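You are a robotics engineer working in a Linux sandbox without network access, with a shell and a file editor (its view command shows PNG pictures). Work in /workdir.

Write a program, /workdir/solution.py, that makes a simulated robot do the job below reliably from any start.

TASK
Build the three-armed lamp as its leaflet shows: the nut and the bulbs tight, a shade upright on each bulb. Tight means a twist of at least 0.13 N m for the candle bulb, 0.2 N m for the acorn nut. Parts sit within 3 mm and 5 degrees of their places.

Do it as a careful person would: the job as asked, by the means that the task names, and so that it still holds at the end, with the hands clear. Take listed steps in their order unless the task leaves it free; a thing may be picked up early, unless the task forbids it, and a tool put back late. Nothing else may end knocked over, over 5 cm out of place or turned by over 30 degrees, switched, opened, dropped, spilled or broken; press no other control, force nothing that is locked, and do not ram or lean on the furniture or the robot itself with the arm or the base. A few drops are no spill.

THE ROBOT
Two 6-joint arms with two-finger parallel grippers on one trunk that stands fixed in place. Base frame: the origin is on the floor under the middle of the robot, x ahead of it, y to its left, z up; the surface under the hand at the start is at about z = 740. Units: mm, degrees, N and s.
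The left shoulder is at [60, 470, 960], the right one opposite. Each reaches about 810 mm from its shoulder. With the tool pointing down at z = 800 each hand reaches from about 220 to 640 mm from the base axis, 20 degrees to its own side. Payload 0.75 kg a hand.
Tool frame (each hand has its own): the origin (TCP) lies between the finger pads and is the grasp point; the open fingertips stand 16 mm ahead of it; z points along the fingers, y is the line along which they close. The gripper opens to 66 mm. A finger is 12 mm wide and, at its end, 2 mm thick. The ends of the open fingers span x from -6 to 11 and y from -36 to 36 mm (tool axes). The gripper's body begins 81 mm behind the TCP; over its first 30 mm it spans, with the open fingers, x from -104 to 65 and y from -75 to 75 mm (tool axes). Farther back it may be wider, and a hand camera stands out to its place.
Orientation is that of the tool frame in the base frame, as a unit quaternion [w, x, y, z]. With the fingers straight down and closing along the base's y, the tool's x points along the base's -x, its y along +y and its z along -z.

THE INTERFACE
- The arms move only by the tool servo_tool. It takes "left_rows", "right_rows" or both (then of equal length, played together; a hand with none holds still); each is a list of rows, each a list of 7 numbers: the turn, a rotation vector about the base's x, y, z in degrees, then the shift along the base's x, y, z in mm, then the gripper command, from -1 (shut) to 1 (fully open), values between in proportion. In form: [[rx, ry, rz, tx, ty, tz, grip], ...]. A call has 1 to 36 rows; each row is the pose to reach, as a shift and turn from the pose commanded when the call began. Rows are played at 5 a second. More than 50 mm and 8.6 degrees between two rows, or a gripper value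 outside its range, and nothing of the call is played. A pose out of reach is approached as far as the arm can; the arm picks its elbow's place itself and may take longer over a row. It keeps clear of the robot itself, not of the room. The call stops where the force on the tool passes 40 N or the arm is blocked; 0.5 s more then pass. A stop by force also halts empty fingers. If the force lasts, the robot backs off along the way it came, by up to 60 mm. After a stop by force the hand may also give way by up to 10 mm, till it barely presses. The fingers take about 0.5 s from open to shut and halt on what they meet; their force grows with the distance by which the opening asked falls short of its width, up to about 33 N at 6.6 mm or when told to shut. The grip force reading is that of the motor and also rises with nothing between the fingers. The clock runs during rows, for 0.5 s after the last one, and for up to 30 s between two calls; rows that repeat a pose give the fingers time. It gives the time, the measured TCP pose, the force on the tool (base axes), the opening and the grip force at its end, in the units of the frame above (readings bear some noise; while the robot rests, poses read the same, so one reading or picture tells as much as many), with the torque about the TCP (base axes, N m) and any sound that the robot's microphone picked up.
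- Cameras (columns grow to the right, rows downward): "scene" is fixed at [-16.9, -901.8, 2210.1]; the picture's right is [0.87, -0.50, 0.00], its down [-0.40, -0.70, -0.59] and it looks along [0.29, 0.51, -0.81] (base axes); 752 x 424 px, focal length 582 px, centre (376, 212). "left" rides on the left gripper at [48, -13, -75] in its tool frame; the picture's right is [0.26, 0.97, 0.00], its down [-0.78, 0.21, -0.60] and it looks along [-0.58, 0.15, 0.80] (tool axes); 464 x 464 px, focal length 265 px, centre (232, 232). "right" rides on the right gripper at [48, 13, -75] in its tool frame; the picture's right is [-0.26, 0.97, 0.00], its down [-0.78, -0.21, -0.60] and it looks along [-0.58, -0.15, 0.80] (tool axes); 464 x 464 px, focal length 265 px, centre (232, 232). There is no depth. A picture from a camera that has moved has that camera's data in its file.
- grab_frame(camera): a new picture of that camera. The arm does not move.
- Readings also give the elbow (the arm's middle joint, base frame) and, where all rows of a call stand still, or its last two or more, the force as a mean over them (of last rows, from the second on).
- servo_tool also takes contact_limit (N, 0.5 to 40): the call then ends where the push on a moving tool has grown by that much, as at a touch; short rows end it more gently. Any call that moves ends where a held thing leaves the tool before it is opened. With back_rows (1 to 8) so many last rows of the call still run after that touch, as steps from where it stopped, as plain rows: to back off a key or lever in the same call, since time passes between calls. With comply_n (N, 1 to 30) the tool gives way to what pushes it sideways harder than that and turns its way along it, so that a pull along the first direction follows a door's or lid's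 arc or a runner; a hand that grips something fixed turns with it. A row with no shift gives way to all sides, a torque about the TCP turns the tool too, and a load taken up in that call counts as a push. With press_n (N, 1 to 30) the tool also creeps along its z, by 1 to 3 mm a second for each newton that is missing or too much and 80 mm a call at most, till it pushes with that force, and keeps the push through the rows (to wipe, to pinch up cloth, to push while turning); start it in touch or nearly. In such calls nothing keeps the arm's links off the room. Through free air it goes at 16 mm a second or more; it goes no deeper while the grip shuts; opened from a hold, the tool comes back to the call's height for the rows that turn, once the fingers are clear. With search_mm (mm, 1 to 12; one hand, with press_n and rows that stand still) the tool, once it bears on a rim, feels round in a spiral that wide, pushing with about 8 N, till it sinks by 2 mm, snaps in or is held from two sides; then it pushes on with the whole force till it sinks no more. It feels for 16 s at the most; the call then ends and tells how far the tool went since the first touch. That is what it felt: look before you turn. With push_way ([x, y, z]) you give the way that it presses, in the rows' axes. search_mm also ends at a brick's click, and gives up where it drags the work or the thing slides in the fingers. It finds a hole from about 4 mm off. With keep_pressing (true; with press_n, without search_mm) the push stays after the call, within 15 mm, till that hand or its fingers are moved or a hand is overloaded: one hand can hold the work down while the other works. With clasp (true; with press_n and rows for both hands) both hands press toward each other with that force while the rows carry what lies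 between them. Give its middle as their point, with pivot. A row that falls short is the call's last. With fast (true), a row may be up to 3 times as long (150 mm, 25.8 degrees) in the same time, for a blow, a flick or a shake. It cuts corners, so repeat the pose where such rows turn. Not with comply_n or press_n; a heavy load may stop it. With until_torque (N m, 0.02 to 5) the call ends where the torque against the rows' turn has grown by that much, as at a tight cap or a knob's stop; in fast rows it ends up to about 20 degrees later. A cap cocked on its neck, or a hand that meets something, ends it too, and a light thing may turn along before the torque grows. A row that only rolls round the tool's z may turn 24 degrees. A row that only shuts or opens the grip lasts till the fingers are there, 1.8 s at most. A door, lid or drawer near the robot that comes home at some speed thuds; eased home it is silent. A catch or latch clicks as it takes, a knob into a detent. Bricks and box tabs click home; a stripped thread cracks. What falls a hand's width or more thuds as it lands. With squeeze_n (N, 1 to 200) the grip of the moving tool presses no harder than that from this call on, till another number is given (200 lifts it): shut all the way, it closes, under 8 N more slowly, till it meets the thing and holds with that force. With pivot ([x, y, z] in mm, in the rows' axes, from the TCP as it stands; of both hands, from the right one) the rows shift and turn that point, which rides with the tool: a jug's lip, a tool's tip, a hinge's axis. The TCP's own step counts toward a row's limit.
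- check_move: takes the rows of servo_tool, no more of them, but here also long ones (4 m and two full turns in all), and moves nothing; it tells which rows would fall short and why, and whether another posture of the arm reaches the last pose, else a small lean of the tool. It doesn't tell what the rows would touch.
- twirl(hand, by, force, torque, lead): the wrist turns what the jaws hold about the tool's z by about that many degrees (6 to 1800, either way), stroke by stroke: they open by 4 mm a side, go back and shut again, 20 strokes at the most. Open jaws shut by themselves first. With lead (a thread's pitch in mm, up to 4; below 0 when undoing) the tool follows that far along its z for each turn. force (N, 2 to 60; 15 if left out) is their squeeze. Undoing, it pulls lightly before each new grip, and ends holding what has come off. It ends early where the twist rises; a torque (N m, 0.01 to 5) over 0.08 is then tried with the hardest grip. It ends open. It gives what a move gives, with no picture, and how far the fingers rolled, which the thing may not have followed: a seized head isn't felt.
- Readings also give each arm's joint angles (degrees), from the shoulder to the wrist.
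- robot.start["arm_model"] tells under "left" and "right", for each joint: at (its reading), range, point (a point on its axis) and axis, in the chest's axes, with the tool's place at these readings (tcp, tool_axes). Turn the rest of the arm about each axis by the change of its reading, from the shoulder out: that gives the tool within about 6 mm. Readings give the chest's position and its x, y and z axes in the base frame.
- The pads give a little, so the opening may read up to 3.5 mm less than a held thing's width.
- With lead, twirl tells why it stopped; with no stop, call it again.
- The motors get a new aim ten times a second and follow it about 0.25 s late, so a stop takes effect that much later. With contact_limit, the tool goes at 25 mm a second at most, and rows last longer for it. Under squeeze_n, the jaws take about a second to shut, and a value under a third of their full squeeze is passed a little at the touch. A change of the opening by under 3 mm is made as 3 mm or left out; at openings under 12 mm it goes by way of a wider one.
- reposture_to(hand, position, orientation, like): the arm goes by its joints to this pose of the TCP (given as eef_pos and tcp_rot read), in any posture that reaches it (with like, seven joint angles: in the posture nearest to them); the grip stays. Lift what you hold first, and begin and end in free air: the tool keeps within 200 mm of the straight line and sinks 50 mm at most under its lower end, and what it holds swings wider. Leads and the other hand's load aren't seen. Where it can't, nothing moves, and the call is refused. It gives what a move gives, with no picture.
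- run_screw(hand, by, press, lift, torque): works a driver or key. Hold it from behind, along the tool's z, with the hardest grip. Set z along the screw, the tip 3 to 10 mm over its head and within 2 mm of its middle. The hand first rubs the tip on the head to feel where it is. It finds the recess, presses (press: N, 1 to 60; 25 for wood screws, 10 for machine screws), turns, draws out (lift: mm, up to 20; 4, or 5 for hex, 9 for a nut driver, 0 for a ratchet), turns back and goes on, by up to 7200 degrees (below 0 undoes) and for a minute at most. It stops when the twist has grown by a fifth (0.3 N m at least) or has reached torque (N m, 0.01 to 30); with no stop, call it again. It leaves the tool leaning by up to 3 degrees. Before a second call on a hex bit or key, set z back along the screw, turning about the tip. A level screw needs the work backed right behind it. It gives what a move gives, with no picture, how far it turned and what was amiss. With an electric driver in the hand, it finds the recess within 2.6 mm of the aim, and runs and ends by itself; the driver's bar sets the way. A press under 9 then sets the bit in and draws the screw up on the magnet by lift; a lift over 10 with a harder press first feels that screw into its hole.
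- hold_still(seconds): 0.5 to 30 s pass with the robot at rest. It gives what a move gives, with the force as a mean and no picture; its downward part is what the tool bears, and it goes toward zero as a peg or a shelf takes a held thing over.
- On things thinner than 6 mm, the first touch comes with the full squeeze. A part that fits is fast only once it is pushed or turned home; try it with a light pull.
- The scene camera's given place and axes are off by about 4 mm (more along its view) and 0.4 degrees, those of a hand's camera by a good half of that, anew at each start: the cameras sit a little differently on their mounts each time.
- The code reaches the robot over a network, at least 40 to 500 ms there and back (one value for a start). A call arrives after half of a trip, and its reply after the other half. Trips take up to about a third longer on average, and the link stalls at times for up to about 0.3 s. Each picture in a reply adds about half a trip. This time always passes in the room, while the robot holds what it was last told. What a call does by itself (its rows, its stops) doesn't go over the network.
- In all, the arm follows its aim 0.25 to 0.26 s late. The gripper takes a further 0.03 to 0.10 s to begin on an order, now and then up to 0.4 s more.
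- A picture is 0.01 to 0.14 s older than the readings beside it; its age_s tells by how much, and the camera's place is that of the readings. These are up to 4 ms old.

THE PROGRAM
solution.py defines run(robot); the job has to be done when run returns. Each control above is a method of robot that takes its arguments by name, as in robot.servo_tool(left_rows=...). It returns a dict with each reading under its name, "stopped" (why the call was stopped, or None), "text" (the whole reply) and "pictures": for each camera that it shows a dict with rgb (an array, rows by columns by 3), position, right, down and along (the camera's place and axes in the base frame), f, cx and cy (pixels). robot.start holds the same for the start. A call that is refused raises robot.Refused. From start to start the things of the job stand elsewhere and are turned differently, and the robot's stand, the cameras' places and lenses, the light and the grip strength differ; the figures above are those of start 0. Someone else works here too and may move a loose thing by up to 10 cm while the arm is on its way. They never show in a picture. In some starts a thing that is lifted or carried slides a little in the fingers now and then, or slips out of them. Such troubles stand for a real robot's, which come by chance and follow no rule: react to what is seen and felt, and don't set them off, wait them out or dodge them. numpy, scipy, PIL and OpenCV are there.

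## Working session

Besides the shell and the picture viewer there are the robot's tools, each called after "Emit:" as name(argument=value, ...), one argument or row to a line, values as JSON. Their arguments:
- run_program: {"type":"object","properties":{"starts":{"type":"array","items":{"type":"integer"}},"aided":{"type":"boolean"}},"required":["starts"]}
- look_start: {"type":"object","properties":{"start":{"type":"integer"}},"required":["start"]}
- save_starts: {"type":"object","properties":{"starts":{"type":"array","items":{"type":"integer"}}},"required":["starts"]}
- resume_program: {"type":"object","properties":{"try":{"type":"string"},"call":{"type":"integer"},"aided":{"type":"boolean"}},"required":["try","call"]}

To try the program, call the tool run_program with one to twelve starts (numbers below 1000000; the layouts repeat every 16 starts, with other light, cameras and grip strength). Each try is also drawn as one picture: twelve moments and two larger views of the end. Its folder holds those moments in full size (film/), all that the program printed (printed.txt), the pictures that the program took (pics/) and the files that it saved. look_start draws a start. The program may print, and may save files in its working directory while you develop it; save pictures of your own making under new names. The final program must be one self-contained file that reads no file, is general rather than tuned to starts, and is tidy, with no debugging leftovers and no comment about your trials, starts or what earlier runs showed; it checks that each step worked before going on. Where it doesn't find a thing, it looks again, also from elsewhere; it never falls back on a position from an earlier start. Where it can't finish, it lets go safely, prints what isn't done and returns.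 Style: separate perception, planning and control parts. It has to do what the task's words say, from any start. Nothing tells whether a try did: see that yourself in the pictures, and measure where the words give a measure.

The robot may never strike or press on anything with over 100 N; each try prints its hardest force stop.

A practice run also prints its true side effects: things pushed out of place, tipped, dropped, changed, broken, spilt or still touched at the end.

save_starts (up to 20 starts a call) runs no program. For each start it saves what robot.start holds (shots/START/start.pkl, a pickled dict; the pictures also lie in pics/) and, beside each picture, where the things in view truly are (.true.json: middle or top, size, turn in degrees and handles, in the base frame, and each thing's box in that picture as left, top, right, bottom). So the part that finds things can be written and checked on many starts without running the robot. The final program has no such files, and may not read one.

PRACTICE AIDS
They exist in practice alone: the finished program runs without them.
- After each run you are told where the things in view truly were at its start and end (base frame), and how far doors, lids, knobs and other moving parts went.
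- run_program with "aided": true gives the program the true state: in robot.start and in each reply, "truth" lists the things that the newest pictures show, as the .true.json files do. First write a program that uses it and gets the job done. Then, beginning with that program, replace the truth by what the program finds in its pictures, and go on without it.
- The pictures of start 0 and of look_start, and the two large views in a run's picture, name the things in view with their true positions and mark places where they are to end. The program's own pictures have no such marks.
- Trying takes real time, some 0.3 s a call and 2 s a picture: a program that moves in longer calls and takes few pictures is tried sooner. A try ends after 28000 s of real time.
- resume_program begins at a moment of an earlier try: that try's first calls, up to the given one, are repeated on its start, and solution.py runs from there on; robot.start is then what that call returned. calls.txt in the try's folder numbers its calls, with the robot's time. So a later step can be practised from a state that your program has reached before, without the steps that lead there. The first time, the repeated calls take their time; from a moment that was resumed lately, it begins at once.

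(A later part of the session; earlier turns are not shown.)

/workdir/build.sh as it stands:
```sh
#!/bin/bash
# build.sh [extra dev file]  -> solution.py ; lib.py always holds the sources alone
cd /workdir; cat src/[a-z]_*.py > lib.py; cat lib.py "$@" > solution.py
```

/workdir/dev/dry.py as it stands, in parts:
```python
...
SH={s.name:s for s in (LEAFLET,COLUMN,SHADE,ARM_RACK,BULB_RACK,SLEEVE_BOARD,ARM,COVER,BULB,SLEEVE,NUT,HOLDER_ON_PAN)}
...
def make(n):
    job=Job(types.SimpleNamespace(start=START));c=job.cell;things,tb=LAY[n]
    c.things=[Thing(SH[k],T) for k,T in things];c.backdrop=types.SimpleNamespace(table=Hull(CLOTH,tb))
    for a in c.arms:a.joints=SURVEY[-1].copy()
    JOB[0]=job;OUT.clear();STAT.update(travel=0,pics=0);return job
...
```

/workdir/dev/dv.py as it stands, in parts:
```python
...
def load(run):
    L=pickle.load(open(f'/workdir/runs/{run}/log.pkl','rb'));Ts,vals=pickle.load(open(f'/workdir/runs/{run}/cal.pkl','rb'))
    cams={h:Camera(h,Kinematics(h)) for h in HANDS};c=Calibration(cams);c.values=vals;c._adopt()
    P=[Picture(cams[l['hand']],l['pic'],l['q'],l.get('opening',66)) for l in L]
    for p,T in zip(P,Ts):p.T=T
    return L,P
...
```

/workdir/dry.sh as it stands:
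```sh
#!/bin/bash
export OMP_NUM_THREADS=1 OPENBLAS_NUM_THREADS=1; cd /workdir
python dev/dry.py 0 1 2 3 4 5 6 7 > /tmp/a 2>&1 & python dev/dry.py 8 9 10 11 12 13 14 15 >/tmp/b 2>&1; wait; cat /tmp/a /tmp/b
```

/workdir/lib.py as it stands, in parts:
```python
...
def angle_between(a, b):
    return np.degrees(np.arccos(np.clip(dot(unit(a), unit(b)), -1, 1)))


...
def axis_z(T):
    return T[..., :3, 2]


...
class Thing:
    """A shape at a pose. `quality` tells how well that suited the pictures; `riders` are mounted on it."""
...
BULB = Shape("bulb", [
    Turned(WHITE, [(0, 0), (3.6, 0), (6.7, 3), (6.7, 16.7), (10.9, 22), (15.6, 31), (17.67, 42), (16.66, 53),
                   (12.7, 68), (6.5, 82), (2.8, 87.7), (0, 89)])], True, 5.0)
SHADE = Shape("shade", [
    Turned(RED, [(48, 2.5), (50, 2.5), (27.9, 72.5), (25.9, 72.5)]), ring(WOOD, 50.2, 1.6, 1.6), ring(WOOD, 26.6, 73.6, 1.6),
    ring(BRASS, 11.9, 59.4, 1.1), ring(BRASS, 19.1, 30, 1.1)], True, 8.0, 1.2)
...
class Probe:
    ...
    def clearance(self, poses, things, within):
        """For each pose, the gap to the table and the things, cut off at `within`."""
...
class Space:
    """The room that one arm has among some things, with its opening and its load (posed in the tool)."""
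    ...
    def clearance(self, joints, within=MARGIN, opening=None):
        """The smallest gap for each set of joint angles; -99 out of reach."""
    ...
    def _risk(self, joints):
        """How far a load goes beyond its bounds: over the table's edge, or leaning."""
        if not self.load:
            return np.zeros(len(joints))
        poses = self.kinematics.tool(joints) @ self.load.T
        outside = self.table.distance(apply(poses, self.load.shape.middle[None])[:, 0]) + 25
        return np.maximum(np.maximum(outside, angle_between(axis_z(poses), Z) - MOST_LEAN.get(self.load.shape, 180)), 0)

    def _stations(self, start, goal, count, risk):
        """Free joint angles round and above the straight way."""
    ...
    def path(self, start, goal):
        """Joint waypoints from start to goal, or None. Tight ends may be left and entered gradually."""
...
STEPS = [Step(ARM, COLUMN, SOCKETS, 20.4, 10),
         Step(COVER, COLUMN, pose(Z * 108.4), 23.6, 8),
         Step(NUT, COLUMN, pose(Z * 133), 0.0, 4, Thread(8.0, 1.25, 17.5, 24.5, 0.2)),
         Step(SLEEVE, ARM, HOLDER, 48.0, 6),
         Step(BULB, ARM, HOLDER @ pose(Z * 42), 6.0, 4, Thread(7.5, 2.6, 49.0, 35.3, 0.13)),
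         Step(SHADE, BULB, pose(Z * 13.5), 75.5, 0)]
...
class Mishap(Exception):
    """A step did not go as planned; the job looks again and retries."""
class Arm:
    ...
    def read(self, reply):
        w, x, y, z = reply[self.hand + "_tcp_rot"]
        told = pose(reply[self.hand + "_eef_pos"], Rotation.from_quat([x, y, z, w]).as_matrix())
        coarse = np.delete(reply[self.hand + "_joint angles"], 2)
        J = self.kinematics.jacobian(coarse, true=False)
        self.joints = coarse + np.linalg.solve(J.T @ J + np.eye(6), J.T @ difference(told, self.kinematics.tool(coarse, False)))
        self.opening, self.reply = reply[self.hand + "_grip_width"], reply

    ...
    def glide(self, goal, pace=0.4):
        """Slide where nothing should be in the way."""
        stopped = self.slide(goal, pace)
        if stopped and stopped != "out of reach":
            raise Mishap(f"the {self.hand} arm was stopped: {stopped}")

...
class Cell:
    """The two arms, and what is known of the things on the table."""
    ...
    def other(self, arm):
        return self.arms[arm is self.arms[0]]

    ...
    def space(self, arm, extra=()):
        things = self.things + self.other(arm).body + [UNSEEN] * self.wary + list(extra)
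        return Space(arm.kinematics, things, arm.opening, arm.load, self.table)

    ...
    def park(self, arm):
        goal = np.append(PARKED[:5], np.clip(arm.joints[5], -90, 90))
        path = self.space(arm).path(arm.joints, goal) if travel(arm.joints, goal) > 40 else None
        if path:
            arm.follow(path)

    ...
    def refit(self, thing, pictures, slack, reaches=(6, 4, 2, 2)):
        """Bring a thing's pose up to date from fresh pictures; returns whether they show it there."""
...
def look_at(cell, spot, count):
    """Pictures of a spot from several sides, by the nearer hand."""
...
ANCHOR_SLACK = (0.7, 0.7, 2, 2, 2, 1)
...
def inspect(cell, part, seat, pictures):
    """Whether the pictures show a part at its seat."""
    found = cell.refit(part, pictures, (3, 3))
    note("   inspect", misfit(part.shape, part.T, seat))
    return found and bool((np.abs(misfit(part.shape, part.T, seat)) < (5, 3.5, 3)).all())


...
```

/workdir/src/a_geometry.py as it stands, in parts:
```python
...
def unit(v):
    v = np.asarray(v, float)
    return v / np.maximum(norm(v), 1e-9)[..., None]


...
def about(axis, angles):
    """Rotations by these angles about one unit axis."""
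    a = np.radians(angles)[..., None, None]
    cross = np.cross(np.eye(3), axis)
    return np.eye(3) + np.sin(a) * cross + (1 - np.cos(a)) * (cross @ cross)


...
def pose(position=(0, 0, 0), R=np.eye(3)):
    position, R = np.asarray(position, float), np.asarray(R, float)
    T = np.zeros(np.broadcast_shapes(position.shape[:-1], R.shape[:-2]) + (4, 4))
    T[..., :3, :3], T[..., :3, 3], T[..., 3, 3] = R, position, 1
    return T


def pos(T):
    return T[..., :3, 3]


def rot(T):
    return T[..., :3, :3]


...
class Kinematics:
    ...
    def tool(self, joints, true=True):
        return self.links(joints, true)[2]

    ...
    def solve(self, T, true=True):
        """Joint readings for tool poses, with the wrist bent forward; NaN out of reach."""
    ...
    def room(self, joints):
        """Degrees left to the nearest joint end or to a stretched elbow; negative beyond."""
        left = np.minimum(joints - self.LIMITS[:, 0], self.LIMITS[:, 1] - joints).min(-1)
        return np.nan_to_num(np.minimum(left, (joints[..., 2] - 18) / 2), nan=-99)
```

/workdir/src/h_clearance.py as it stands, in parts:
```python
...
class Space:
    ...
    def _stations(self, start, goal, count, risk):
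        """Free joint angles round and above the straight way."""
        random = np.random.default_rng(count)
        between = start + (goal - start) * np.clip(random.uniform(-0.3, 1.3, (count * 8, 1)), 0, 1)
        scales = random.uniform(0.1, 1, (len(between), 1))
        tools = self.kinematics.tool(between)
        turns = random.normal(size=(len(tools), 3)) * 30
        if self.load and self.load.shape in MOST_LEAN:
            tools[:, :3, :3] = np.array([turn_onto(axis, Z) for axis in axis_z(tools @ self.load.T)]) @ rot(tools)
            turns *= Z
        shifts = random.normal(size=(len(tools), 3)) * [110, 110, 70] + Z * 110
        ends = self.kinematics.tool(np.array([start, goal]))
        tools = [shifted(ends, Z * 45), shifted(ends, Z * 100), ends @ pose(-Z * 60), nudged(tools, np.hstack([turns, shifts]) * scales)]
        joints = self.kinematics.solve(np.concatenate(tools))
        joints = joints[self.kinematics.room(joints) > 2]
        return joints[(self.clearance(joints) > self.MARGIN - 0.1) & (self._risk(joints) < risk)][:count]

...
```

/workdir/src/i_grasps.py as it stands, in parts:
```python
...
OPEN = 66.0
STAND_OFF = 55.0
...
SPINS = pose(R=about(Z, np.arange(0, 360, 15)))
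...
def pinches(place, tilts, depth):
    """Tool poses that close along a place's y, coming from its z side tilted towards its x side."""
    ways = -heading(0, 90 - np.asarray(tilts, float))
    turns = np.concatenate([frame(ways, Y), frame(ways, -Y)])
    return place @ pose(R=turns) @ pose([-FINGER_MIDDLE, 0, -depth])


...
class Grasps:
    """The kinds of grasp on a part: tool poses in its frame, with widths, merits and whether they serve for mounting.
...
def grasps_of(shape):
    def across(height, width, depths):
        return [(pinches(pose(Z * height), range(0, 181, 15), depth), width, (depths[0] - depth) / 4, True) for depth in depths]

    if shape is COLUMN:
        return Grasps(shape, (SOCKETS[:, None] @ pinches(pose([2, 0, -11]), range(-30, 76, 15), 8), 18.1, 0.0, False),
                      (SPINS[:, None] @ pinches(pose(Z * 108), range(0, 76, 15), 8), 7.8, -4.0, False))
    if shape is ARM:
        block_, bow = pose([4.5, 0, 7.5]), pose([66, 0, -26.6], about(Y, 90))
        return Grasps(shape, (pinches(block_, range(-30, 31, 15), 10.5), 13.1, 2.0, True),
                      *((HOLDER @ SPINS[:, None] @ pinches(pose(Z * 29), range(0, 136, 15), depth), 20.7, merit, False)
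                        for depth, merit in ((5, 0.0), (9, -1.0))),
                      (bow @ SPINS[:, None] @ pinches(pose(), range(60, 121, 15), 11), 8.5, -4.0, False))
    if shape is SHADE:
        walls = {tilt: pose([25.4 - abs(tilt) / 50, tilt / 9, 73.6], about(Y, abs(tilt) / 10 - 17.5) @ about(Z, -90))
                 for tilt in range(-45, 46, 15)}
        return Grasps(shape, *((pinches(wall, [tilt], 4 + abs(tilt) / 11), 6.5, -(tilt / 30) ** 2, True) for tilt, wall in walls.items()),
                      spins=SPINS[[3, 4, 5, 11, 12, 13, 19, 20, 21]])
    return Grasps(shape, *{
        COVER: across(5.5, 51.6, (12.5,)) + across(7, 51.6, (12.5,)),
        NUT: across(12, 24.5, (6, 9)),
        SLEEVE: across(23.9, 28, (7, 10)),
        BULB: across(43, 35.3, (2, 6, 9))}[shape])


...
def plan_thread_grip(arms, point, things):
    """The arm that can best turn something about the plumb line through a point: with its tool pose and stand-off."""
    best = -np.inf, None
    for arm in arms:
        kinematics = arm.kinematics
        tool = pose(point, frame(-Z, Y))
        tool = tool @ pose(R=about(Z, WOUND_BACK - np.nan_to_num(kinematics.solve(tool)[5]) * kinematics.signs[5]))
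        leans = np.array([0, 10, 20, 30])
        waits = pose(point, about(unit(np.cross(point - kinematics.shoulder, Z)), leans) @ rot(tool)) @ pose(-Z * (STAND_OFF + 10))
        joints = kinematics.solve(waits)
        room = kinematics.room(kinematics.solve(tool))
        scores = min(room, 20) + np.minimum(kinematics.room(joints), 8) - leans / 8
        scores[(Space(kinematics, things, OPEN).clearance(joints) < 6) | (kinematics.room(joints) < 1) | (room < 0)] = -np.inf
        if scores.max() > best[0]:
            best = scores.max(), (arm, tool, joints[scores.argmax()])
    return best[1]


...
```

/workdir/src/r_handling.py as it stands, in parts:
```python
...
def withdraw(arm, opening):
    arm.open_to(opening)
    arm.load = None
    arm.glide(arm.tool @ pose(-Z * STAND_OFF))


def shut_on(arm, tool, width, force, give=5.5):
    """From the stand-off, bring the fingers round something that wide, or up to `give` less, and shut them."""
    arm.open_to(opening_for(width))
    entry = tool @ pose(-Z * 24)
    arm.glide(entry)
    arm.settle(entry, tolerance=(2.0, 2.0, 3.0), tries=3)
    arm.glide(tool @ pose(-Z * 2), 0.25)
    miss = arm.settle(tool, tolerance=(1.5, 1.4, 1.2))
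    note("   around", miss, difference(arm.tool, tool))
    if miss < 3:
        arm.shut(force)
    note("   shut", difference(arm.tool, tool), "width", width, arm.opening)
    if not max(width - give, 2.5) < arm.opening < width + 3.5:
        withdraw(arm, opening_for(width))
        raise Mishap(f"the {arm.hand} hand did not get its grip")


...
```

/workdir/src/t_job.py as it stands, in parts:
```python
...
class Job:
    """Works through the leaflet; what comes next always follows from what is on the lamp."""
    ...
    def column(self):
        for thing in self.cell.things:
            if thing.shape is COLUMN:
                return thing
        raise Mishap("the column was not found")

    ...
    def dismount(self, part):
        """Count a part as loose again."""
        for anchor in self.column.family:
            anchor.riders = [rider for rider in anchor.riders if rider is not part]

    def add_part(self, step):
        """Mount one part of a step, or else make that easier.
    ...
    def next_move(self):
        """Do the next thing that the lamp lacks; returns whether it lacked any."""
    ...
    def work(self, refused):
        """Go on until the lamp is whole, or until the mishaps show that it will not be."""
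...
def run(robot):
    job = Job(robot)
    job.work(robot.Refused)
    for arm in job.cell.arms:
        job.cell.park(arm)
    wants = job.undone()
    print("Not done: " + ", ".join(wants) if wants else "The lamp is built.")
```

```bash
cd /workdir; cat src/t_job.py dev/h.py dev/c.py dev/dry.py dev/ck.py
```

```text
# ======================================================================================
# The job
# ======================================================================================

class Job:
    """Works through the leaflet; what comes next always follows from what is on the lamp."""

    def __init__(self, robot):
        self.cell = Cell(robot)
        self.site = None  # where the column is to stand
        self.tight = []  # the parts that have been screwed tight
        self.shifted = []  # the parts that have been carried to another place on the table, once for each time
        self.placings = {}  # for each arm, how well it can mount the next part with each kind of grasp
        self.upset = True  # the hands and the things have to be seen to before going on

    @property
    def column(self):
        for thing in self.cell.things:
            if thing.shape is COLUMN:
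                return thing
        raise Mishap("the column was not found")

    @property
    def loose(self):
        lamp = self.column.family
        return [thing for thing in self.cell.things if thing.shape not in STANDING and thing not in lamp]

    def places_for(self, part, shoulders=SHOULDERS, count=14):
        site = self.column.T if self.site is None else self.site
        return spare_places(part, self.cell.besides(part), self.cell.table, self.column.T, site, shoulders, count)

    def shift_one(self, parts, placings=None):
        """Carry one of these parts to a free place, a handy one if placing scores are given; returns whether it did."""
        cell, plans = self.cell, []
        for part in (part for part in parts if self.shifted.count(part) < 3):
            if placings:
                places = self.places_for(part, [arm.kinematics.shoulder[:2] for arm in placings], 30)
                places = handy_places(part.shape, places, cell.besides(part), placings)
            else:
                places = self.places_for(part)
            plans.append((*plan_shift(cell.arms, part, cell.besides(part), places, cell.tried), part))
        score, arm, grasp, place, part = max(plans, key=lambda plan: plan[0], default=[None] * 5)
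        if arm is None:
            return False
        note("fetch", part.shape.name, part.middle, arm.hand, "scores", np.array([p[0] for p in plans]), "width", grasp.width, "lean", angle_between(axis_z(part.T @ grasp.T), -Z), "shift to", pos(place))
        self.shifted.append(part)
        pick_up(cell, arm, part, grasp)
        put_down(cell, arm, place)
        return True

    def stand_column(self):
        """One move towards having the column and the parts in reach, with room round it; returns whether one was needed."""
        cell, column, loose = self.cell, self.column, self.loose
        fixed = cell.besides(column, *loose)
        if self.site is None:
            self.site = choose_site(column, fixed, loose, cell.table)
        if self.site is None:
            raise Mishap("no place was found to build the lamp")
        there = norm(pos(column.T) - pos(self.site)) < 25 and thread_reach(column.T) < FARTHEST_THREAD
        site = column.T if there else self.site
        if self.shift_one([part for part in loose if in_the_way(part, column.T, site) or out_of_reach(cell.arms, part, fixed, site)]):
            return True
        if not there:
            haul(cell, column, site)
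        return not there

    def fit_one(self, step, parts):
        """Put the handiest of these parts at a free seat, or clear what lies on it; returns whether there was a way."""
        cell, seats, rise = self.cell, step.free_seats(self.column), step.depth + 22
        goals = np.array([anchor.T @ seat for anchor, seat in seats])
        goals = np.vstack([goals, goals @ SLEEVE_FLIP]) if step.shape is SLEEVE else goals
        placings = {arm: placing_scores(arm.kinematics, step.shape, goals, cell.besides(*parts), rise) for arm in cell.arms}
        merits = hardest_first(step.shape, parts, placings)
        self.placings = {arm: (scores + merits[:, None]).max(0) for arm, scores in placings.items()}
        plans = [(*plan_pick(cell.arms, part, cell.besides(part), self.placings, cell.tried), part) for part in parts]
        score, arm, grasp, part = max(plans, key=lambda plan: plan[0])
        if arm is None or self.shift_one([other for other in self.loose if other is not part and burial(part, [other]) > 0.7]):
            return arm is not None
        note("fetch", part.shape.name, part.middle, arm.hand, "scores", np.array([p[0] for p in plans]), "width", grasp.width, "lean", angle_between(axis_z(part.T @ grasp.T), -Z), "tilt", angle_between(axis_z(grasp.T), -Z), np.array([p.max() for p in self.placings.values()]))
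        self.dismount(part)
        arm, goal = fetch(cell, arm, part, grasp, goals, merits, rise)
        if axis_z(goal)[2] < 0:
            goal, arm.load.T = goal @ SLEEVE_FLIP, arm.load.T @ SLEEVE_FLIP
        anchor, _ = min(seats, key=lambda pair: norm(pos(pair[0].T @ pair[1]) - pos(goal)))
        mount(cell, arm, step, anchor, inverse(anchor.T) @ goal)
        return True

    def dismount(self, part):
        """Count a part as loose again."""
        for anchor in self.column.family:
            anchor.riders = [rider for rider in anchor.riders if rider is not part]

    def add_part(self, step):
        """Mount one part of a step, or else make that easier.

        A shade that only the other hand can take to its seat goes there by way of a nearer seat.
        """
        parts = [part for part in self.loose if part.shape is step.shape]
        if not parts:
            raise Mishap(f"no {step.shape.name} was found")
        if self.fit_one(step, parts):
            return
        able = {arm: scores for arm, scores in self.placings.items() if np.isfinite(scores).any()}
        relays = [part for part in self.column.family if part.shape is step.shape is SHADE]
        near = [other for other in self.loose if other not in parts
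                and min(other.distance(apply(part.T, part.shape.points), 70).min() for part in parts) < 70]
        if not (len(able) == 1 and relays and self.fit_one(step, relays)
                or self.shift_one(parts, able) or self.shift_one(near) or self.shift_one(parts)):
            raise Mishap(f"no grasp was found for the {step.shape.name}")

    def next_move(self):
        """Do the next thing that the lamp lacks; returns whether it lacked any."""
        column = self.column
        if not column.riders and self.stand_column():
            return True
        for step in STEPS:
            for anchor, part in [(anchor, part) for anchor in column.family for part in anchor.riders]:
                if part.shape is step.shape and step.thread and part not in self.tight:
                    anchor.riders.remove(part)
                    tighten(self.cell, part, step.thread, anchor.T @ step.seats[0] @ pose(-Z * step.thread.length))
                    anchor.riders.append(part)
                    self.tight.append(part)
                    return True
            if step.free_seats(column):
                self.add_part(step)
                return True
        return False

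    def count_in(self):
        """Count the loose parts as mounted that were found sitting at a free seat."""
        for step in STEPS:
            for (anchor, seat), part in itertools.product(step.free_seats(self.column), self.loose):
                turned, sideways, higher = misfit(step.shape, part.T, anchor.T @ seat)
                lowest = -3 - (step.thread.length if step.thread else 0)
                if part.shape is step.shape and turned < 5 and sideways < 3.5 and lowest < higher < 3:
                    anchor.riders.append(part)

    def free_hands(self):
        """After a mishap: back both hands off, and put down what they still hold."""
        cell = self.cell
        for arm in cell.arms:
            if arm.load and arm.load.shape is COLUMN:
                let_go(cell, arm)
            elif arm.load:
                arm.shut(SQUEEZE[arm.load.shape])
                if arm.opening < 2.5:
                    cell.spots = [np.append(pos(arm.tool)[:2], TABLE_Z + 20)]
                    arm.load = None
            if not arm.load:
                arm.open_to(opening_for(arm.opening))
            if cell.space(arm).clearance(arm.joints[None])[0] < 8:
                arm.slide(shifted(arm.tool, Z * LIFT) if arm.load else arm.tool @ pose(-Z * 40))
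        for arm in cell.arms:
            if arm.load:
                self.unload(arm)

    def unload(self, arm):
        """Put an arm's load on the table: as it lay before, or else as low as the hand can hold it."""
        cell, held = self.cell, arm.carried
        leans = [turn_onto(axis_z(arm.tool), way) for way in -heading(np.arange(0, 360, 45), 40)] + [np.eye(3)]
        ways = [arm.source] + [Thing(held.shape, pose(pos(held.T), lean @ rot(held.T))) for lean in leans]
        for lying in sorted(ways, key=lambda way: resting_height(way) - 12 * (way is arm.source)):
            place = plan_place(arm, self.places_for(lying), cell.things, LIFT)
            if place is not None:
                spots = cell.spots
                put_down(cell, arm, place)
                cell.spots += spots
                return
        raise Mishap(f"no place was found to put the {held.shape.name} down")

    def undone(self):
        """What the lamp still lacks, in words."""
        lamp = [part for thing in self.cell.things if thing.shape is COLUMN for part in thing.family]
        wants = []
        for step in STEPS:
            total = sum(group.get(step.shape, 0) for group in STOCK)
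            done = sum(part.shape is step.shape and (not step.thread or part in self.tight) for part in lamp)
            if done < total:
                wants.append(f"{total - done} x {step.shape.name}")
        return wants

    def work(self, refused):
        """Go on until the lamp is whole, or until the mishaps show that it will not be."""
        in_a_row = 0
        for _ in range(80):
            try:
                if self.upset:
                    self.free_hands()
                    look_again(self.cell)
                    self.count_in()
                    self.upset = False
                mark(self)
                if not self.next_move():
                    break
                in_a_row = 0
            except (Mishap, refused) as mishap:
                print(f"Trying again: {mishap}")
                note("MISHAP", mishap, trace=True)
                self.upset, in_a_row = True, in_a_row + 1
                if in_a_row == 6:
                    break


def run(robot):
    job = Job(robot)
    job.work(robot.Refused)
    for arm in job.cell.arms:
        job.cell.park(arm)
    wants = job.undone()
    print("Not done: " + ", ".join(wants) if wants else "The lamp is built.")


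# ---------------- dev harness
import pickle,time,os,sys,traceback,types,resource
np.set_printoptions(precision=2,suppress=True,linewidth=220)
cv2.setNumThreads(1)
SH={s.name:s for s in (LEAFLET,COLUMN,SHADE,ARM_RACK,BULB_RACK,SLEEVE_BOARD,ARM,COVER,BULB,SLEEVE,NUT,HOLDER_ON_PAN)}
LOG=open('log.txt','w');CALLS=[];SPY=[None];SHOTS=[];NSHOT=[0]
def log(*a):
    s=SPY[0];print(f'{s.n:4d}' if s else '',*[round(float(x),2) if isinstance(x,(float,np.floating)) else x for x in a],file=LOG,flush=True)
class Spy:
    def __init__(s,r,n=0):s.r=r;s.n=n;s.start=r.start;s.Refused=r.Refused;s.last=r.start;s.truth=None;SPY[0]=s
    def __getattr__(s,k):
        f=getattr(s.r,k)
        def g(**kw):
            s.n+=1;o=f(**kw)
            if k!='grab_frame' and k!='check_move':s.last=o
            if o.get('truth'):s.truth=o['truth']
            CALLS.append((s.n,k,{a:(np.array(b,np.float32) if 'rows' in a else b) for a,b in kw.items()},{a:b for a,b in o.items() if a not in('pictures','text')}))
            opts={a:b for a,b in kw.items() if 'rows' not in a};snd=[v for a,v in o.items() if 'sound' in a and v]
            if k=='servo_tool' and (o.get('stopped') or 'out of reach' in o['text'] or snd or 'search_mm' in kw):log('      call',opts,'|',o.get('stopped'),snd,'|',brief(o))
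            return o
        return g
def brief(o):
    return ' / '.join(l for l in o['text'].split('\n') if not l.startswith(('left_','right_','chest','clock')))[:300]
MOD=sys.modules['sol']=types.ModuleType('sol')
for _k,_v in list(globals().items()):
    if isinstance(_v,type) and _v.__module__==__name__:_v.__module__='sol';setattr(MOD,_k,_v)
class Pk(pickle.Pickler):
    def persistent_id(s,o):
        if isinstance(o,Shape) and o.name in SH:return o.name
        if isinstance(o,Spy):return 'robot'
        if isinstance(o,Grain):
            if not os.path.exists('grain.pkl'):pickle.dump((o.cell,o.values,o.weights),open('grain.pkl','wb'))
            return 'grain'
def mark(job):
    s=SPY[0]
    with open(f'{s.n}.ck','wb') as f:Pk(f).dump(job)
    log('---- mark clock',s.last['clock'],'cpu',int(time.process_time()),'mem',resource.getrusage(0).ru_maxrss//1024)
    if STOP(job):raise KeyboardInterrupt
def restore(path,spy):
    class U(pickle.Unpickler):
        def persistent_load(s,k):return spy if k=='robot' else Grain(*pickle.load(open(os.path.dirname(path)+'/grain.pkl','rb'))) if k=='grain' else SH[k]
    return U(open(path,'rb')).load()
def overlay(p,things,size=300,focus=None,radius=None,label=''):
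    focus=things[0].middle if focus is None else focus;radius=radius or max(things[0].shape.radius,35)
    c,d=p.project(np.array(focus));h=np.clip(radius/max(d,20)*p.focal*1.15,15,232);s=size/2/h;c=np.clip(c,h,464-h)
    M=np.array([[s,0,size/2-s*c[0]],[0,s,size/2-s*c[1]]]);im=cv2.warpAffine(p.rgb,M,(size,size),flags=cv2.INTER_CUBIC)
    for t in things:
        S=Sighting(t,p,[o for o in things if o is not t])
        if len(S.points)<2:continue
        S.search(t.T,2);r=S.residuals(t.T)[0];ok=(abs(r)<1)&(S.strength>0.4)
        for (u,v),k in zip(p.project(apply(t.T,S.points))[0]*s+M[:,2],ok):cv2.circle(im,(int(u*8),int(v*8)),6,(0,255,0) if k else (255,0,0),-1,cv2.LINE_AA,3)
    im=cv2.rotate(im,cv2.ROTATE_180) if rot(p.T)[2,1]>0 else im
    cv2.putText(im,label,(2,12),0,0.45,(255,255,0));os.makedirs('ov',exist_ok=True);NSHOT[0]+=1
    cv2.imwrite(f'ov/{SPY[0].n if SPY[0] else 0:04d}_{NSHOT[0]:03d}.jpg',im[...,::-1])
def note(*a,pictures=(),things=(),trace=False):
    if a:log(*a)
    if trace:log('      at',' < '.join(f'{f.name}' for f in traceback.extract_tb(sys.exc_info()[2])[::-1]))
    for p in pictures:overlay(p,things,label=f'{SPY[0].n if SPY[0] else 0} {str(a[0]).strip()} {p.camera.hand}')
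def of(c,shape):return [t for t in c.things if t.shape is shape]
STOP=lambda job:False
RESUME=None
_run,_Job=run,Job
def run(robot):
    global Job
    spy=Spy(robot,RESUME[1] if RESUME else 0)
    try:
        if RESUME:
            job=restore(f'/workdir/runs/{RESUME[0]}/{RESUME[1]}.ck',spy);Job=lambda r:job
        _run(spy)
    except KeyboardInterrupt:print('stopped')
    except Exception:log(traceback.format_exc());print(traceback.format_exc()[-500:])
    log('END clock',spy.last['clock'],'cpu',int(time.process_time()))
    pickle.dump(CALLS,open('calls.pkl','wb'))
STOP=lambda job:True
"""dry run of the planning: python dev/dry.py layouts..."""
import os,sys,pickle,time,traceback,types
os.chdir('/tmp')
exec(open('/workdir/lib.py').read())
np.set_printoptions(precision=1,suppress=True,linewidth=220)
SH={s.name:s for s in (LEAFLET,COLUMN,SHADE,ARM_RACK,BULB_RACK,SLEEVE_BOARD,ARM,COVER,BULB,SLEEVE,NUT,HOLDER_ON_PAN)}
LAY=pickle.load(open('/workdir/dev/layouts.pkl','rb'));START=pickle.load(open('/workdir/shots/0/start.pkl','rb'))
V=int(os.environ.get('V',0));OUT=[];JOB=[None];STAT={}
def log(*a):
    s=' '.join(str(round(float(x),1) if isinstance(x,(float,np.floating)) else x) for x in a)
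    if V:print(s,flush=True)
def note(*a,pictures=(),things=(),trace=False):
    k=str(a[0]).strip()
    if k in('fetch','hand over','haul','MISHAP','tighten') or V>1:log(*a)
    if k=='fetch':OUT.append(a[1][:2]+a[3][0].upper()+('~' if round(a[7],1)!=a[7] or a[7] in(36.85,48.8) else '')+(f'({a[5].max():.0f})' if a[5].max()<-3 else ''))
    if k=='hand over':OUT[-1]+='>'
    if k=='haul':OUT.append('H'+a[1][0].upper()+str(a[6][:2].round().astype(int)))
    if k=='MISHAP':OUT.append(f'[{a[1]}]')
    if trace:log('      at',' < '.join(f'{f.name}' for f in traceback.extract_tb(sys.exc_info()[2])[::-1]))
def mark(job):pass
def _follow(s,w,pace=1.0):
    STAT['travel']+=sum(travel(a,b) for a,b in zip([s.joints,*w],w));s.joints=np.array(w[-1])
def _slide(s,goal,pace=0.4,**o):
    start=s.tool;dense=s.kinematics.solve(nudged(start,np.linspace(0,1,20)[:,None]*difference(goal,start)))
    if not np.abs(np.diff(dense,axis=0)).max()<20:raise Mishap(f"the {s.hand} arm cannot go straight there")
    if s.kinematics.room(dense).min()<-0.5:OUT.append(f'[room {s.kinematics.room(dense).min():.1f} in {sys._getframe(2).f_code.co_name}]')
    c=JOB[0].cell;g=Space(s.kinematics,c.things+c.other(s).body,s.opening).clearance(dense).min()
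    if g<0.3:OUT.append(f'[gap {g:.1f} in {sys._getframe(2).f_code.co_name}]');log(OUT[-1])
    s.joints=dense[-1]
def _settle(s,goal,*a,**k):
    q=s.kinematics.solve(goal)
    if np.isnan(q).any():raise Mishap('cannot reach')
    s.joints=q;return 0.5
def _open(s,o):s.opening=float(o)
W=[0]
def _shut(s,f):s.opening=W[0]
def _press(s,f,rows=5,**o):
    if TARGET[0] is not None:s.joints=s.kinematics.solve(TARGET[0]@inverse(s.load.T))
def _haul(s,tools,f):s.joints=s.kinematics.solve(tools[-1])
def _roll(s,by,step=22,**o):s.joints=s.joints+np.eye(6)[5]*by*s.kinematics.signs[5]
Arm.follow,Arm.slide,Arm.settle,Arm.open_to,Arm.shut,Arm.press,Arm.haul,Arm.roll=_follow,_slide,_settle,_open,_shut,_press,_haul,_roll
Arm.pin=lambda s:None;Arm.twist=0.0
def _snap(c,arm):STAT['pics']+=1;return types.SimpleNamespace(tool=arm.tool,T=arm.camera.place(arm.joints),camera=arm.camera)
Cell.snap=_snap;Cell.refit=lambda *a,**k:True
_view=Cell.view
def view(c,*a,**k):
    r=_view(c,*a,**k)
    if not r:OUT.append(f'[no view in {sys._getframe(1).f_code.co_name}]')
    return r
Cell.view=view
def measure_load(cell,arm):return [cell.snap(arm),cell.snap(cell.other(arm))]
_shut_on=shut_on
def shut_on(arm,tool,width,*a):W[0]=float(width);_shut_on(arm,tool,width,*a)
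TARGET=[None];_lower=lower
def lower(cell,arm,step,anchor,seat,target):
    TARGET[0]=target
    try:return _lower(cell,arm,step,anchor,seat,target)
    finally:TARGET[0]=None
def verify(t,*a):return Thing(t.shape,t.T)
def stroke(arm,thread,idle):return 0.3
def look_again(cell):cell.wary=False;cell.spots=[]
_put=put_down
def put_down(cell,arm,goal):
    t=arm.source;_put(cell,arm,goal);t.move_to(goal);OUT[-1]+='v'
if 'review' in dir(Job):Job.review=lambda s:True
def make(n):
    job=Job(types.SimpleNamespace(start=START));c=job.cell;things,tb=LAY[n]
    c.things=[Thing(SH[k],T) for k,T in things];c.backdrop=types.SimpleNamespace(table=Hull(CLOTH,tb))
    for a in c.arms:a.joints=SURVEY[-1].copy()
    JOB[0]=job;OUT.clear();STAT.update(travel=0,pics=0);return job
if __name__=='__main__':
  import io,contextlib
  for n in map(int,sys.argv[1:]):
    job=make(n);t=time.time()
    try:
        with contextlib.redirect_stdout(sys.stdout if V else io.StringIO()):job.work(KeyError)
    except Exception:traceback.print_exc()
    print(n,f'{time.time()-t:.0f}s',int(STAT['travel']/1000),'m',STAT['pics'],'pics',' '.join(OUT),'UNDONE' if job.undone() else '',job.undone() or '',flush=True)
import os;os.chdir('/tmp')
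exec(open('/workdir/lib.py').read()+open('/workdir/dev/h.py').read())
```

```bash
cd /workdir; cp -r src /tmp/src_bak2; python - <<'E'
import re
def sub(f,a,b,n=1):
    s=open(f).read();assert s.count(a)>=1,(f,a);open(f,'w').write(s.replace(a,b) if n==0 else s.replace(a,b,n))
sub('src/a_geometry.py','''        return np.nan_to_num(np.minimum(left, (joints[..., 2] - 18) / 2), nan=-99)
''','''        return np.nan_to_num(np.minimum(left, (joints[..., 2] - 18) / 2), nan=-99)

    def backed(self, tool, distance):
        """A tool pose drawn back along its fingers, leaning towards the shoulder where the reach calls for that."""
        leans = about(unit(np.cross(pos(tool) - self.shoulder, Z)), np.arange(0, 36, 3))
        poses = pose(pos(tool), leans @ rot(tool)) @ pose(-Z * distance)
        return poses[(self.solve(poses)[:, 2] > 25).argmax()]
''')
sub('src/r_handling.py','arm.glide(arm.tool @ pose(-Z * STAND_OFF))','arm.glide(arm.kinematics.backed(arm.tool, STAND_OFF))')
sub('src/r_handling.py','entry = tool @ pose(-Z * 24)','entry = arm.kinematics.backed(tool, 24)')
sub('src/t_job.py','arm.tool @ pose(-Z * 40))','arm.kinematics.backed(arm.tool, 40))')
s=open('src/i_grasps.py').read()
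a=s.index('        leans = np.array([0, 10, 20, 30])');b=s.index('    return best[1]',a)
s=s[:a]+'''        joints = kinematics.solve(np.array([tool, kinematics.backed(tool, STAND_OFF + 10)]))
        room = kinematics.room(joints)
        if room[0] > best[0] and room.min() > 0 and Space(kinematics, things, OPEN).clearance(joints)[1] > 6:
            best = room[0], (arm, tool, joints[1])
'''+s[b:]
open('src/i_grasps.py','w').write(s)
sub('src/t_job.py','''                self.add_part(step)
                return True
        return False
''','''                self.add_part(step)
                return True
        return False

    def review(self):
        """Look the finished lamp over: each shade must still sit upright on its bulb."""
        cell = self.cell
        for bulb, shade in [(bulb, shade) for bulb in self.column.family if bulb.shape is BULB for shade in bulb.riders]:
            cell.spots = [shade.middle]
            pictures = look_at(cell, shade.middle, 2)
            cell.refit(self.column, pictures, ANCHOR_SLACK)
            if pictures and not inspect(cell, shade, bulb.T @ STEPS[-1].seats[0], pictures):
                self.dismount(shade)
                raise Mishap("a shade no longer sits on its bulb")
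''')
sub('src/t_job.py','''                if not self.next_move():
                    break
''','''                if not self.next_move():
                    self.review()
                    break
''')
sub('src/t_job.py','''def run(robot):
    job = Job(robot)
    job.work(robot.Refused)
    for arm in job.cell.arms:
        job.cell.park(arm)
''','''def run(robot):
    job, troubles = Job(robot), (Mishap, robot.Refused)
    job.work(troubles)
    job.stand_clear(troubles)
''')
sub('src/t_job.py','def work(self, refused):','def work(self, troubles):')
sub('src/t_job.py','except (Mishap, refused) as mishap:','except troubles as mishap:')
sub('src/t_job.py','''                if in_a_row == 6:
                    break
''','''                if in_a_row == 6:
                    break

    def stand_clear(self, troubles):
        """End with both hands empty and away from the lamp."""
        moves = [self.free_hands] * self.upset + [functools.partial(self.cell.park, arm) for arm in self.cell.arms]
        for move in moves:
            try:
                move()
            except troubles as mishap:
                print(f"While standing clear: {mishap}")
''')
sub('dev/dry.py','job.work(KeyError)','job.work((Mishap,KeyError))')
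E
./build.sh dev/h.py; export OMP_NUM_THREADS=1; (python dev/dry.py 7 10 > /tmp/a 2>&1 & python dev/dry.py 15 0 > /tmp/b 2>&1; wait); cat /tmp/a /tmp/b
```

```text
7 89s 51 m 166 pics buLv arLv coLv HL[360  80] arL arL(-6)> arL(-12)>> coL nuR slR slR slR buL buL buL shR shR shR [no way was found for the right arm]v shR [no way was found for the right arm]v shR [no way was found for the right arm]v shR [no way was found for the right arm]v shR(-5) [no way was found for the right arm]v shR(-5) [no way was found for the right arm] UNDONE ['1 x shade']
10 63s 65 m 174 pics buLv nuLv HL[370 190] arL(-13)>> arL(-13)>> arL(-14)>> coL nuL slL [gap -4.0 in withdraw] slR slL buL buL buL shL shR shR  
15 69s 63 m 178 pics arLv slRv coLv HL[360  80] nuL~(-7)v arL(-4)> arL(-12)>> arL(-13)>> coL nuL slR slR slR buL buL buL(-3)> shR shR shR  
0 58s 47 m 158 pics buLv coRv nuR~v HL[350  10] arL arL arLv arL> coR nuR slL slR slR buL buL buL shR shR shR  
```

```bash
cd /workdir; python - <<'E'
def sub(f,a,b,n=1):
    s=open(f).read();assert s.count(a)>=1,(f,a);open(f,'w').write(s.replace(a,b) if n==0 else s.replace(a,b,n))
sub('src/a_geometry.py','''        leans = about(unit(np.cross(pos(tool) - self.shoulder, Z)), np.arange(0, 36, 3))
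        poses = pose(pos(tool), leans @ rot(tool)) @ pose(-Z * distance)
        return poses[(self.solve(poses)[:, 2] > 25).argmax()]
''','''        leans = np.arange(0, 36, 3)
        poses = pose(pos(tool), about(unit(np.cross(pos(tool) - self.shoulder, Z)), leans) @ rot(tool)) @ pose(-Z * distance)
        return poses[(self.solve(poses)[:, 2] > np.where(leans, 25, 14)).argmax()]
''')
sub('src/i_grasps.py','room.min() > 0 and','room[0] > 0 and')
E
./build.sh dev/h.py; cat > /tmp/d7.py <<'E'
__name__='x';exec(open('/workdir/dev/dry.py').read())
job=make(7)
_go=Cell.go
def go(c,arm,goal,*f):
    try:_go(c,arm,goal,*f)
    except Mishap as e:
        sp=c.space(arm);ends=np.array([arm.joints,goal])
        print(e,ends,sp.clearance(ends),sp._risk(ends),pos(arm.kinematics.tool(ends)),arm.kinematics.room(ends),c.other(arm).joints)
        for t in c.things:
            g=Space(arm.kinematics,[t],arm.opening,arm.load).clearance(ends)
            if g.min()<21:print(t.shape.name,t.middle,g)
        pickle.dump(([(t.shape.name,t.T) for t in c.things],ends,arm.load.T,arm.opening,c.other(arm).joints),open('/tmp/d7.pkl','wb'))
        raise KeyboardInterrupt
Cell.go=go
job.work(Mishap)
E
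OMP_NUM_THREADS=1 python /tmp/d7.py 2>&1 | head -12
```

```text
no way was found for the right arm [[  17.6   41.2   77.9   52.7   30.2   89.2]
 [  72.2   45.7   29.5  -18.6   62.  -172.8]] [22. 22.] [0.  7.2] [[ 632.1 -204.4  863. ]
 [ 321.4  160.  1065.7]] [22.2  2.2] [ 20.  -25.  125.    0.   70.  -60.5]
Traceback (most recent call last):
  File "/tmp/d7.py", line 5, in go
    try:_go(c,arm,goal,*f)
        ~~~^^^^^^^^^^^^^^^
  File "<string>", line 2126, in go
x.Mishap: no way was found for the right arm

During handling of the above exception, another exception occurred:
```

```bash
cd /workdir; cat > /tmp/d7b.py <<'E'
__name__='x';exec(open('/workdir/dev/dry.py').read())
job=make(7);c=job.cell
th,ends,LT,op,oj=pickle.load(open('/tmp/d7.pkl','rb'))
c.things=[Thing(SH[k],T) for k,T in th];c.wary=False
arm=c.arms[1];arm.joints=ends[0];arm.load=Thing(SHADE,LT);arm.opening=op;c.arms[0].joints=oj
sp=c.space(arm);print('tilt',angle_between(axis_z(LT),-Z),axis_z(arm.kinematics.tool(ends)))
st=sp._stations(ends[0],ends[1],150,11.2);print(len(st));print(st[np.argsort(st[:,5])][::6])
t=time.time();print(sp.path(*ends),time.time()-t)
print(sp._risk(np.linspace(*ends,20)))
E
OMP_NUM_THREADS=1 python /tmp/d7b.py 2>&1 | head -42
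```

```text
tilt 46.45028790115829 [[ 0.5  0.6 -0.7]
 [ 0.5  0.5 -0.7]]
150
[[  71.5   41.2   35.9  -18.9   60.2 -172.2]
 [  46.8   37.3   63.8  -36.8   44.7 -143.8]
 [  10.7   19.5  113.8   70.1   39.    52.6]
 [   8.9   35.    62.3   46.6   85.6   66. ]
 [  29.5   50.8   35.9   46.5   95.6   71.2]
 [  15.8   29.4   99.7   68.6   19.7   76.2]
 [  19.5   10.7  119.8   71.    13.1   79.3]
 [  14.6   50.7   34.9   45.7   85.8   82. ]
 [  20.    27.2   97.7   59.9   23.4   83.8]
 [  18.1   38.6   81.4   54.4   31.6   85.4]
 [  14.3   42.1   68.2   48.3   45.7   86.9]
 [  18.1   38.6   74.8   48.7   38.7   89.9]
 [  12.9   49.3   59.2   45.9   44.5   91.9]
 [  19.8   18.6  101.2   51.    26.6   93.5]
 [  20.3   35.    81.8   48.5   30.7   94.6]
 [  12.7   46.3   60.7   43.5   43.4   96.6]
 [  17.6   37.2   76.    45.4   34.1   97.7]
 [  13.9   26.2   89.7   45.4   29.2   99.8]
 [  13.5   57.7   30.3   38.7   64.5  102.4]
 [  18.3   30.3   86.7   43.3   25.4  104.5]
 [  19.4   40.3   73.3   38.7   27.9  109.7]
 [  20.9   40.5   68.7   35.2   32.2  113.2]
 [   8.8   37.1   69.2   29.6   32.9  121.1]
 [  20.7   50.1   59.9   27.2   27.5  125.6]
 [  22.    27.7   94.8   19.2   11.9  139.4]]
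None 3.021878957748413
[ 0.   0.   5.5 17.8 29.5 40.2 49.7 57.3 62.8 65.7 65.7 62.8 57.3 49.7 40.3 29.6 18.   5.7  0.   7.2]
```

```bash
cd /workdir; python - <<'E'
def sub(f,a,b,n=1):
    s=open(f).read();assert s.count(a)>=1,(f,a);open(f,'w').write(s.replace(a,b) if n==0 else s.replace(a,b,n))
sub('src/h_clearance.py','''            turns *= Z
''','''            turns = turns * Z * np.clip(abs(goal[3] + goal[5] - start[3] - start[5]) / 40, 1, 8)
''')
E
./build.sh dev/h.py;OMP_NUM_THREADS=1 python /tmp/d7b.py 2>&1 | tail -30 | cut -c1-700
```

```text
tilt 46.45028790115829 [[ 0.5  0.6 -0.7]
 [ 0.5  0.5 -0.7]]
150
[[  33.9   30.7   76.2  -21.1   29.2 -169.7]
 [  67.8   30.4   59.   -26.    50.7 -160.9]
 [  30.    20.5   98.3  -42.7   22.  -143. ]
 [  30.    45.1   62.6  -40.6   38.6 -139.3]
 [  38.5   45.1   60.6  -44.1   46.8 -130.5]
 [  26.    47.6   65.3  -49.8   42.6 -121.9]
 [  36.8   59.9   40.5  -46.4   63.8 -118.9]
 [  31.6   41.4   72.   -51.9   50.7 -112.2]
 [  36.4   41.1   76.5  -53.2   61.1  -96.3]
 [  29.8   33.6   69.2   39.9  101.5   41.6]
 [  25.    35.1   70.2   48.2   75.    64.8]
 [  15.7   48.7   51.8   47.4   78.4   68.5]
 [  14.    46.6   66.    51.7   54.9   73.1]
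 [  11.4   36.7   81.    54.5   41.8   77.8]
 [  11.6   35.2   80.3   52.4   42.6   81. ]
 [  19.9   59.8   30.    45.1   78.    84. ]
 [   9.8   56.4   41.3   45.    64.3   86.6]
 [  16.8   37.5   79.9   51.3   33.2   89. ]
 [  28.8   52.7   32.7   41.6   73.    95.9]
 [  17.9   56.9   39.4   37.7   52.3  104.9]
 [  19.6   40.2   74.1   40.7   28.2  106.9]
 [  31.1    3.   102.7   33.6   35.8  114.6]
 [  27.9   31.9   87.3   32.1   17.6  122.1]
 [  23.9   38.2   67.    20.9   31.   133.6]
 [  59.5   31.9   47.2    5.8   54.7  154.1]]
None 2.6878416538238525
[ 0.   0.   5.5 17.8 29.5 40.2 49.7 57.3 62.8 65.7 65.7 62.8 57.3 49.7 40.3 29.6 18.   5.7  0.   7.2]
```

```bash
cd /workdir; python - <<'E'
def sub(f,a,b,n=1):
    s=open(f).read();assert s.count(a)>=1,(f,a);open(f,'w').write(s.replace(a,b) if n==0 else s.replace(a,b,n))
sub('src/h_clearance.py','''            turns = turns * Z * np.clip(abs(goal[3] + goal[5] - start[3] - start[5]) / 40, 1, 8)
''','''            turns *= Z
''')
sub('src/i_grasps.py','''        return Grasps(shape, *((pinches(wall, [tilt], 4 + abs(tilt) / 11), 6.5, -(tilt / 30) ** 2, True) for tilt, wall in walls.items()),
                      spins=SPINS[[3, 4, 5, 11, 12, 13, 19, 20, 21]])
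''','''        tools = {tilt: pinches(wall, [tilt], 4 + abs(tilt) / 11) for tilt, wall in walls.items()}
        # A steep grasp with the wrist turned over could not carry the shade upright.
        return Grasps(shape, *((T[T[:, 2, 0] < 0.35], 6.5, -(tilt / 30) ** 2, True) for tilt, T in tools.items()),
                      spins=SPINS[[3, 4, 5, 11, 12, 13, 19, 20, 21]])
''')
E
./build.sh dev/h.py; ./dry.sh
```

```text
0 63s 50 m 167 pics buLv coRv nuR~v HL[350  10] arL arL arLv arL> coR nuR slL slR slR buL buL buL shR shR shL shR  
1 44s 49 m 163 pics coLv HL[360  30] arL arL arL(-6)> coL nuL~v nuL slR slR slR buL buL buL(-4) shR shR shL shR  
2 43s 46 m 152 pics shRv HR[330 -40] arL arL arL(-5)> coR nuR slR slR slR buL buL buL shR shR shR  
3 38s 50 m 163 pics arLv arLv HL[360  20] arL arL arL> coR nuL slR slR slR buL buL buL shR shR shL shR  
4 63s 57 m 169 pics nuL~v coLv buRv HR[320  30] arL arL> arL(-4)> coL nuL slR slR slR buR buL buL shR shR shL [room -1.1 in line_up] shR  
5 37s 47 m 159 pics HR[350  30] arL arL arL coR nuR slR slR slL buL buL buL(-3)> shR shR shL shR  
6 83s 88 m 316 pics slLv nuL~v HL[370  90] arL arL arL(-5)> coL nuL slR slL slL buL buL buL shR shL shR shL shL shL shL shL shL shL shL shL shL shL shL shL shL shL shL shL shR  
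7 48s 57 m 182 pics buLv arLv coLv HL[360  80] arL arL(-6)> arL(-12)>> coL nuR slR slR slR buL buL buL shR shL shR shL shR  
8 47s 56 m 186 pics nuR~v buR~(-4)v HL[320  80] arL arL arL coR nuR slR slR slR buL buR buL shR shL [room -0.7 in line_up] shR shL shL shL shR  
9 50s 55 m 169 pics arRv buLv coRv HR[330 -10] arR arL(-4)> arL(-7)> coR nuL slL slR slR buL buL buL shR shR shL shR  
10 110s 190 m 698 pics buLv nuLv HL[370 190] arL(-13)>> arL(-13)>> arL(-14)>> coL nuL slL [gap -4.0 in withdraw] slR slL buL buL buL shRv shL shL shL shL shL shL shL shL shL shL shL shL shL shL shL shL shL shL shL shL shL shL shL shL shL shL shL shL shL shL shL shL shL shL shL shL shL shL shL shL shL shL shL shL shL shL shL shL shL shL shL shL shL shL shL shL shL shL shL shL shL UNDONE ['2 x shade']
11 46s 56 m 171 pics slRv coLv HL[370  20] arL arL> arL(-7)> coL nuR slR slR slR buL buL buL(-4)> shR shR shL shR  
12 45s 48 m 148 pics slLv HR[320 -30] arL arL arL coR nuL slL slR slR buL buL buL shR shR shR  
13 57s 53 m 171 pics slLv buRv nuRv HR[370 -30] arL arL> arL(-4)> coL nuR slR slR slL buL buR buL~v buL shR shR shL shR  
14 51s 49 m 160 pics buLv buRv coRv HR[330 -20] arL arL> arL(-4)> coR nuR slR slR slR buR buL buL shR shR shR  
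15 69s 69 m 205 pics arLv slRv coLv HL[360  80] nuL~(-7)v arL(-4)> arL(-12)>> arL(-13)>> coL nuL slR slR slR buL buL buL(-3)> shR shL shR(-4) shL shL shR  
```

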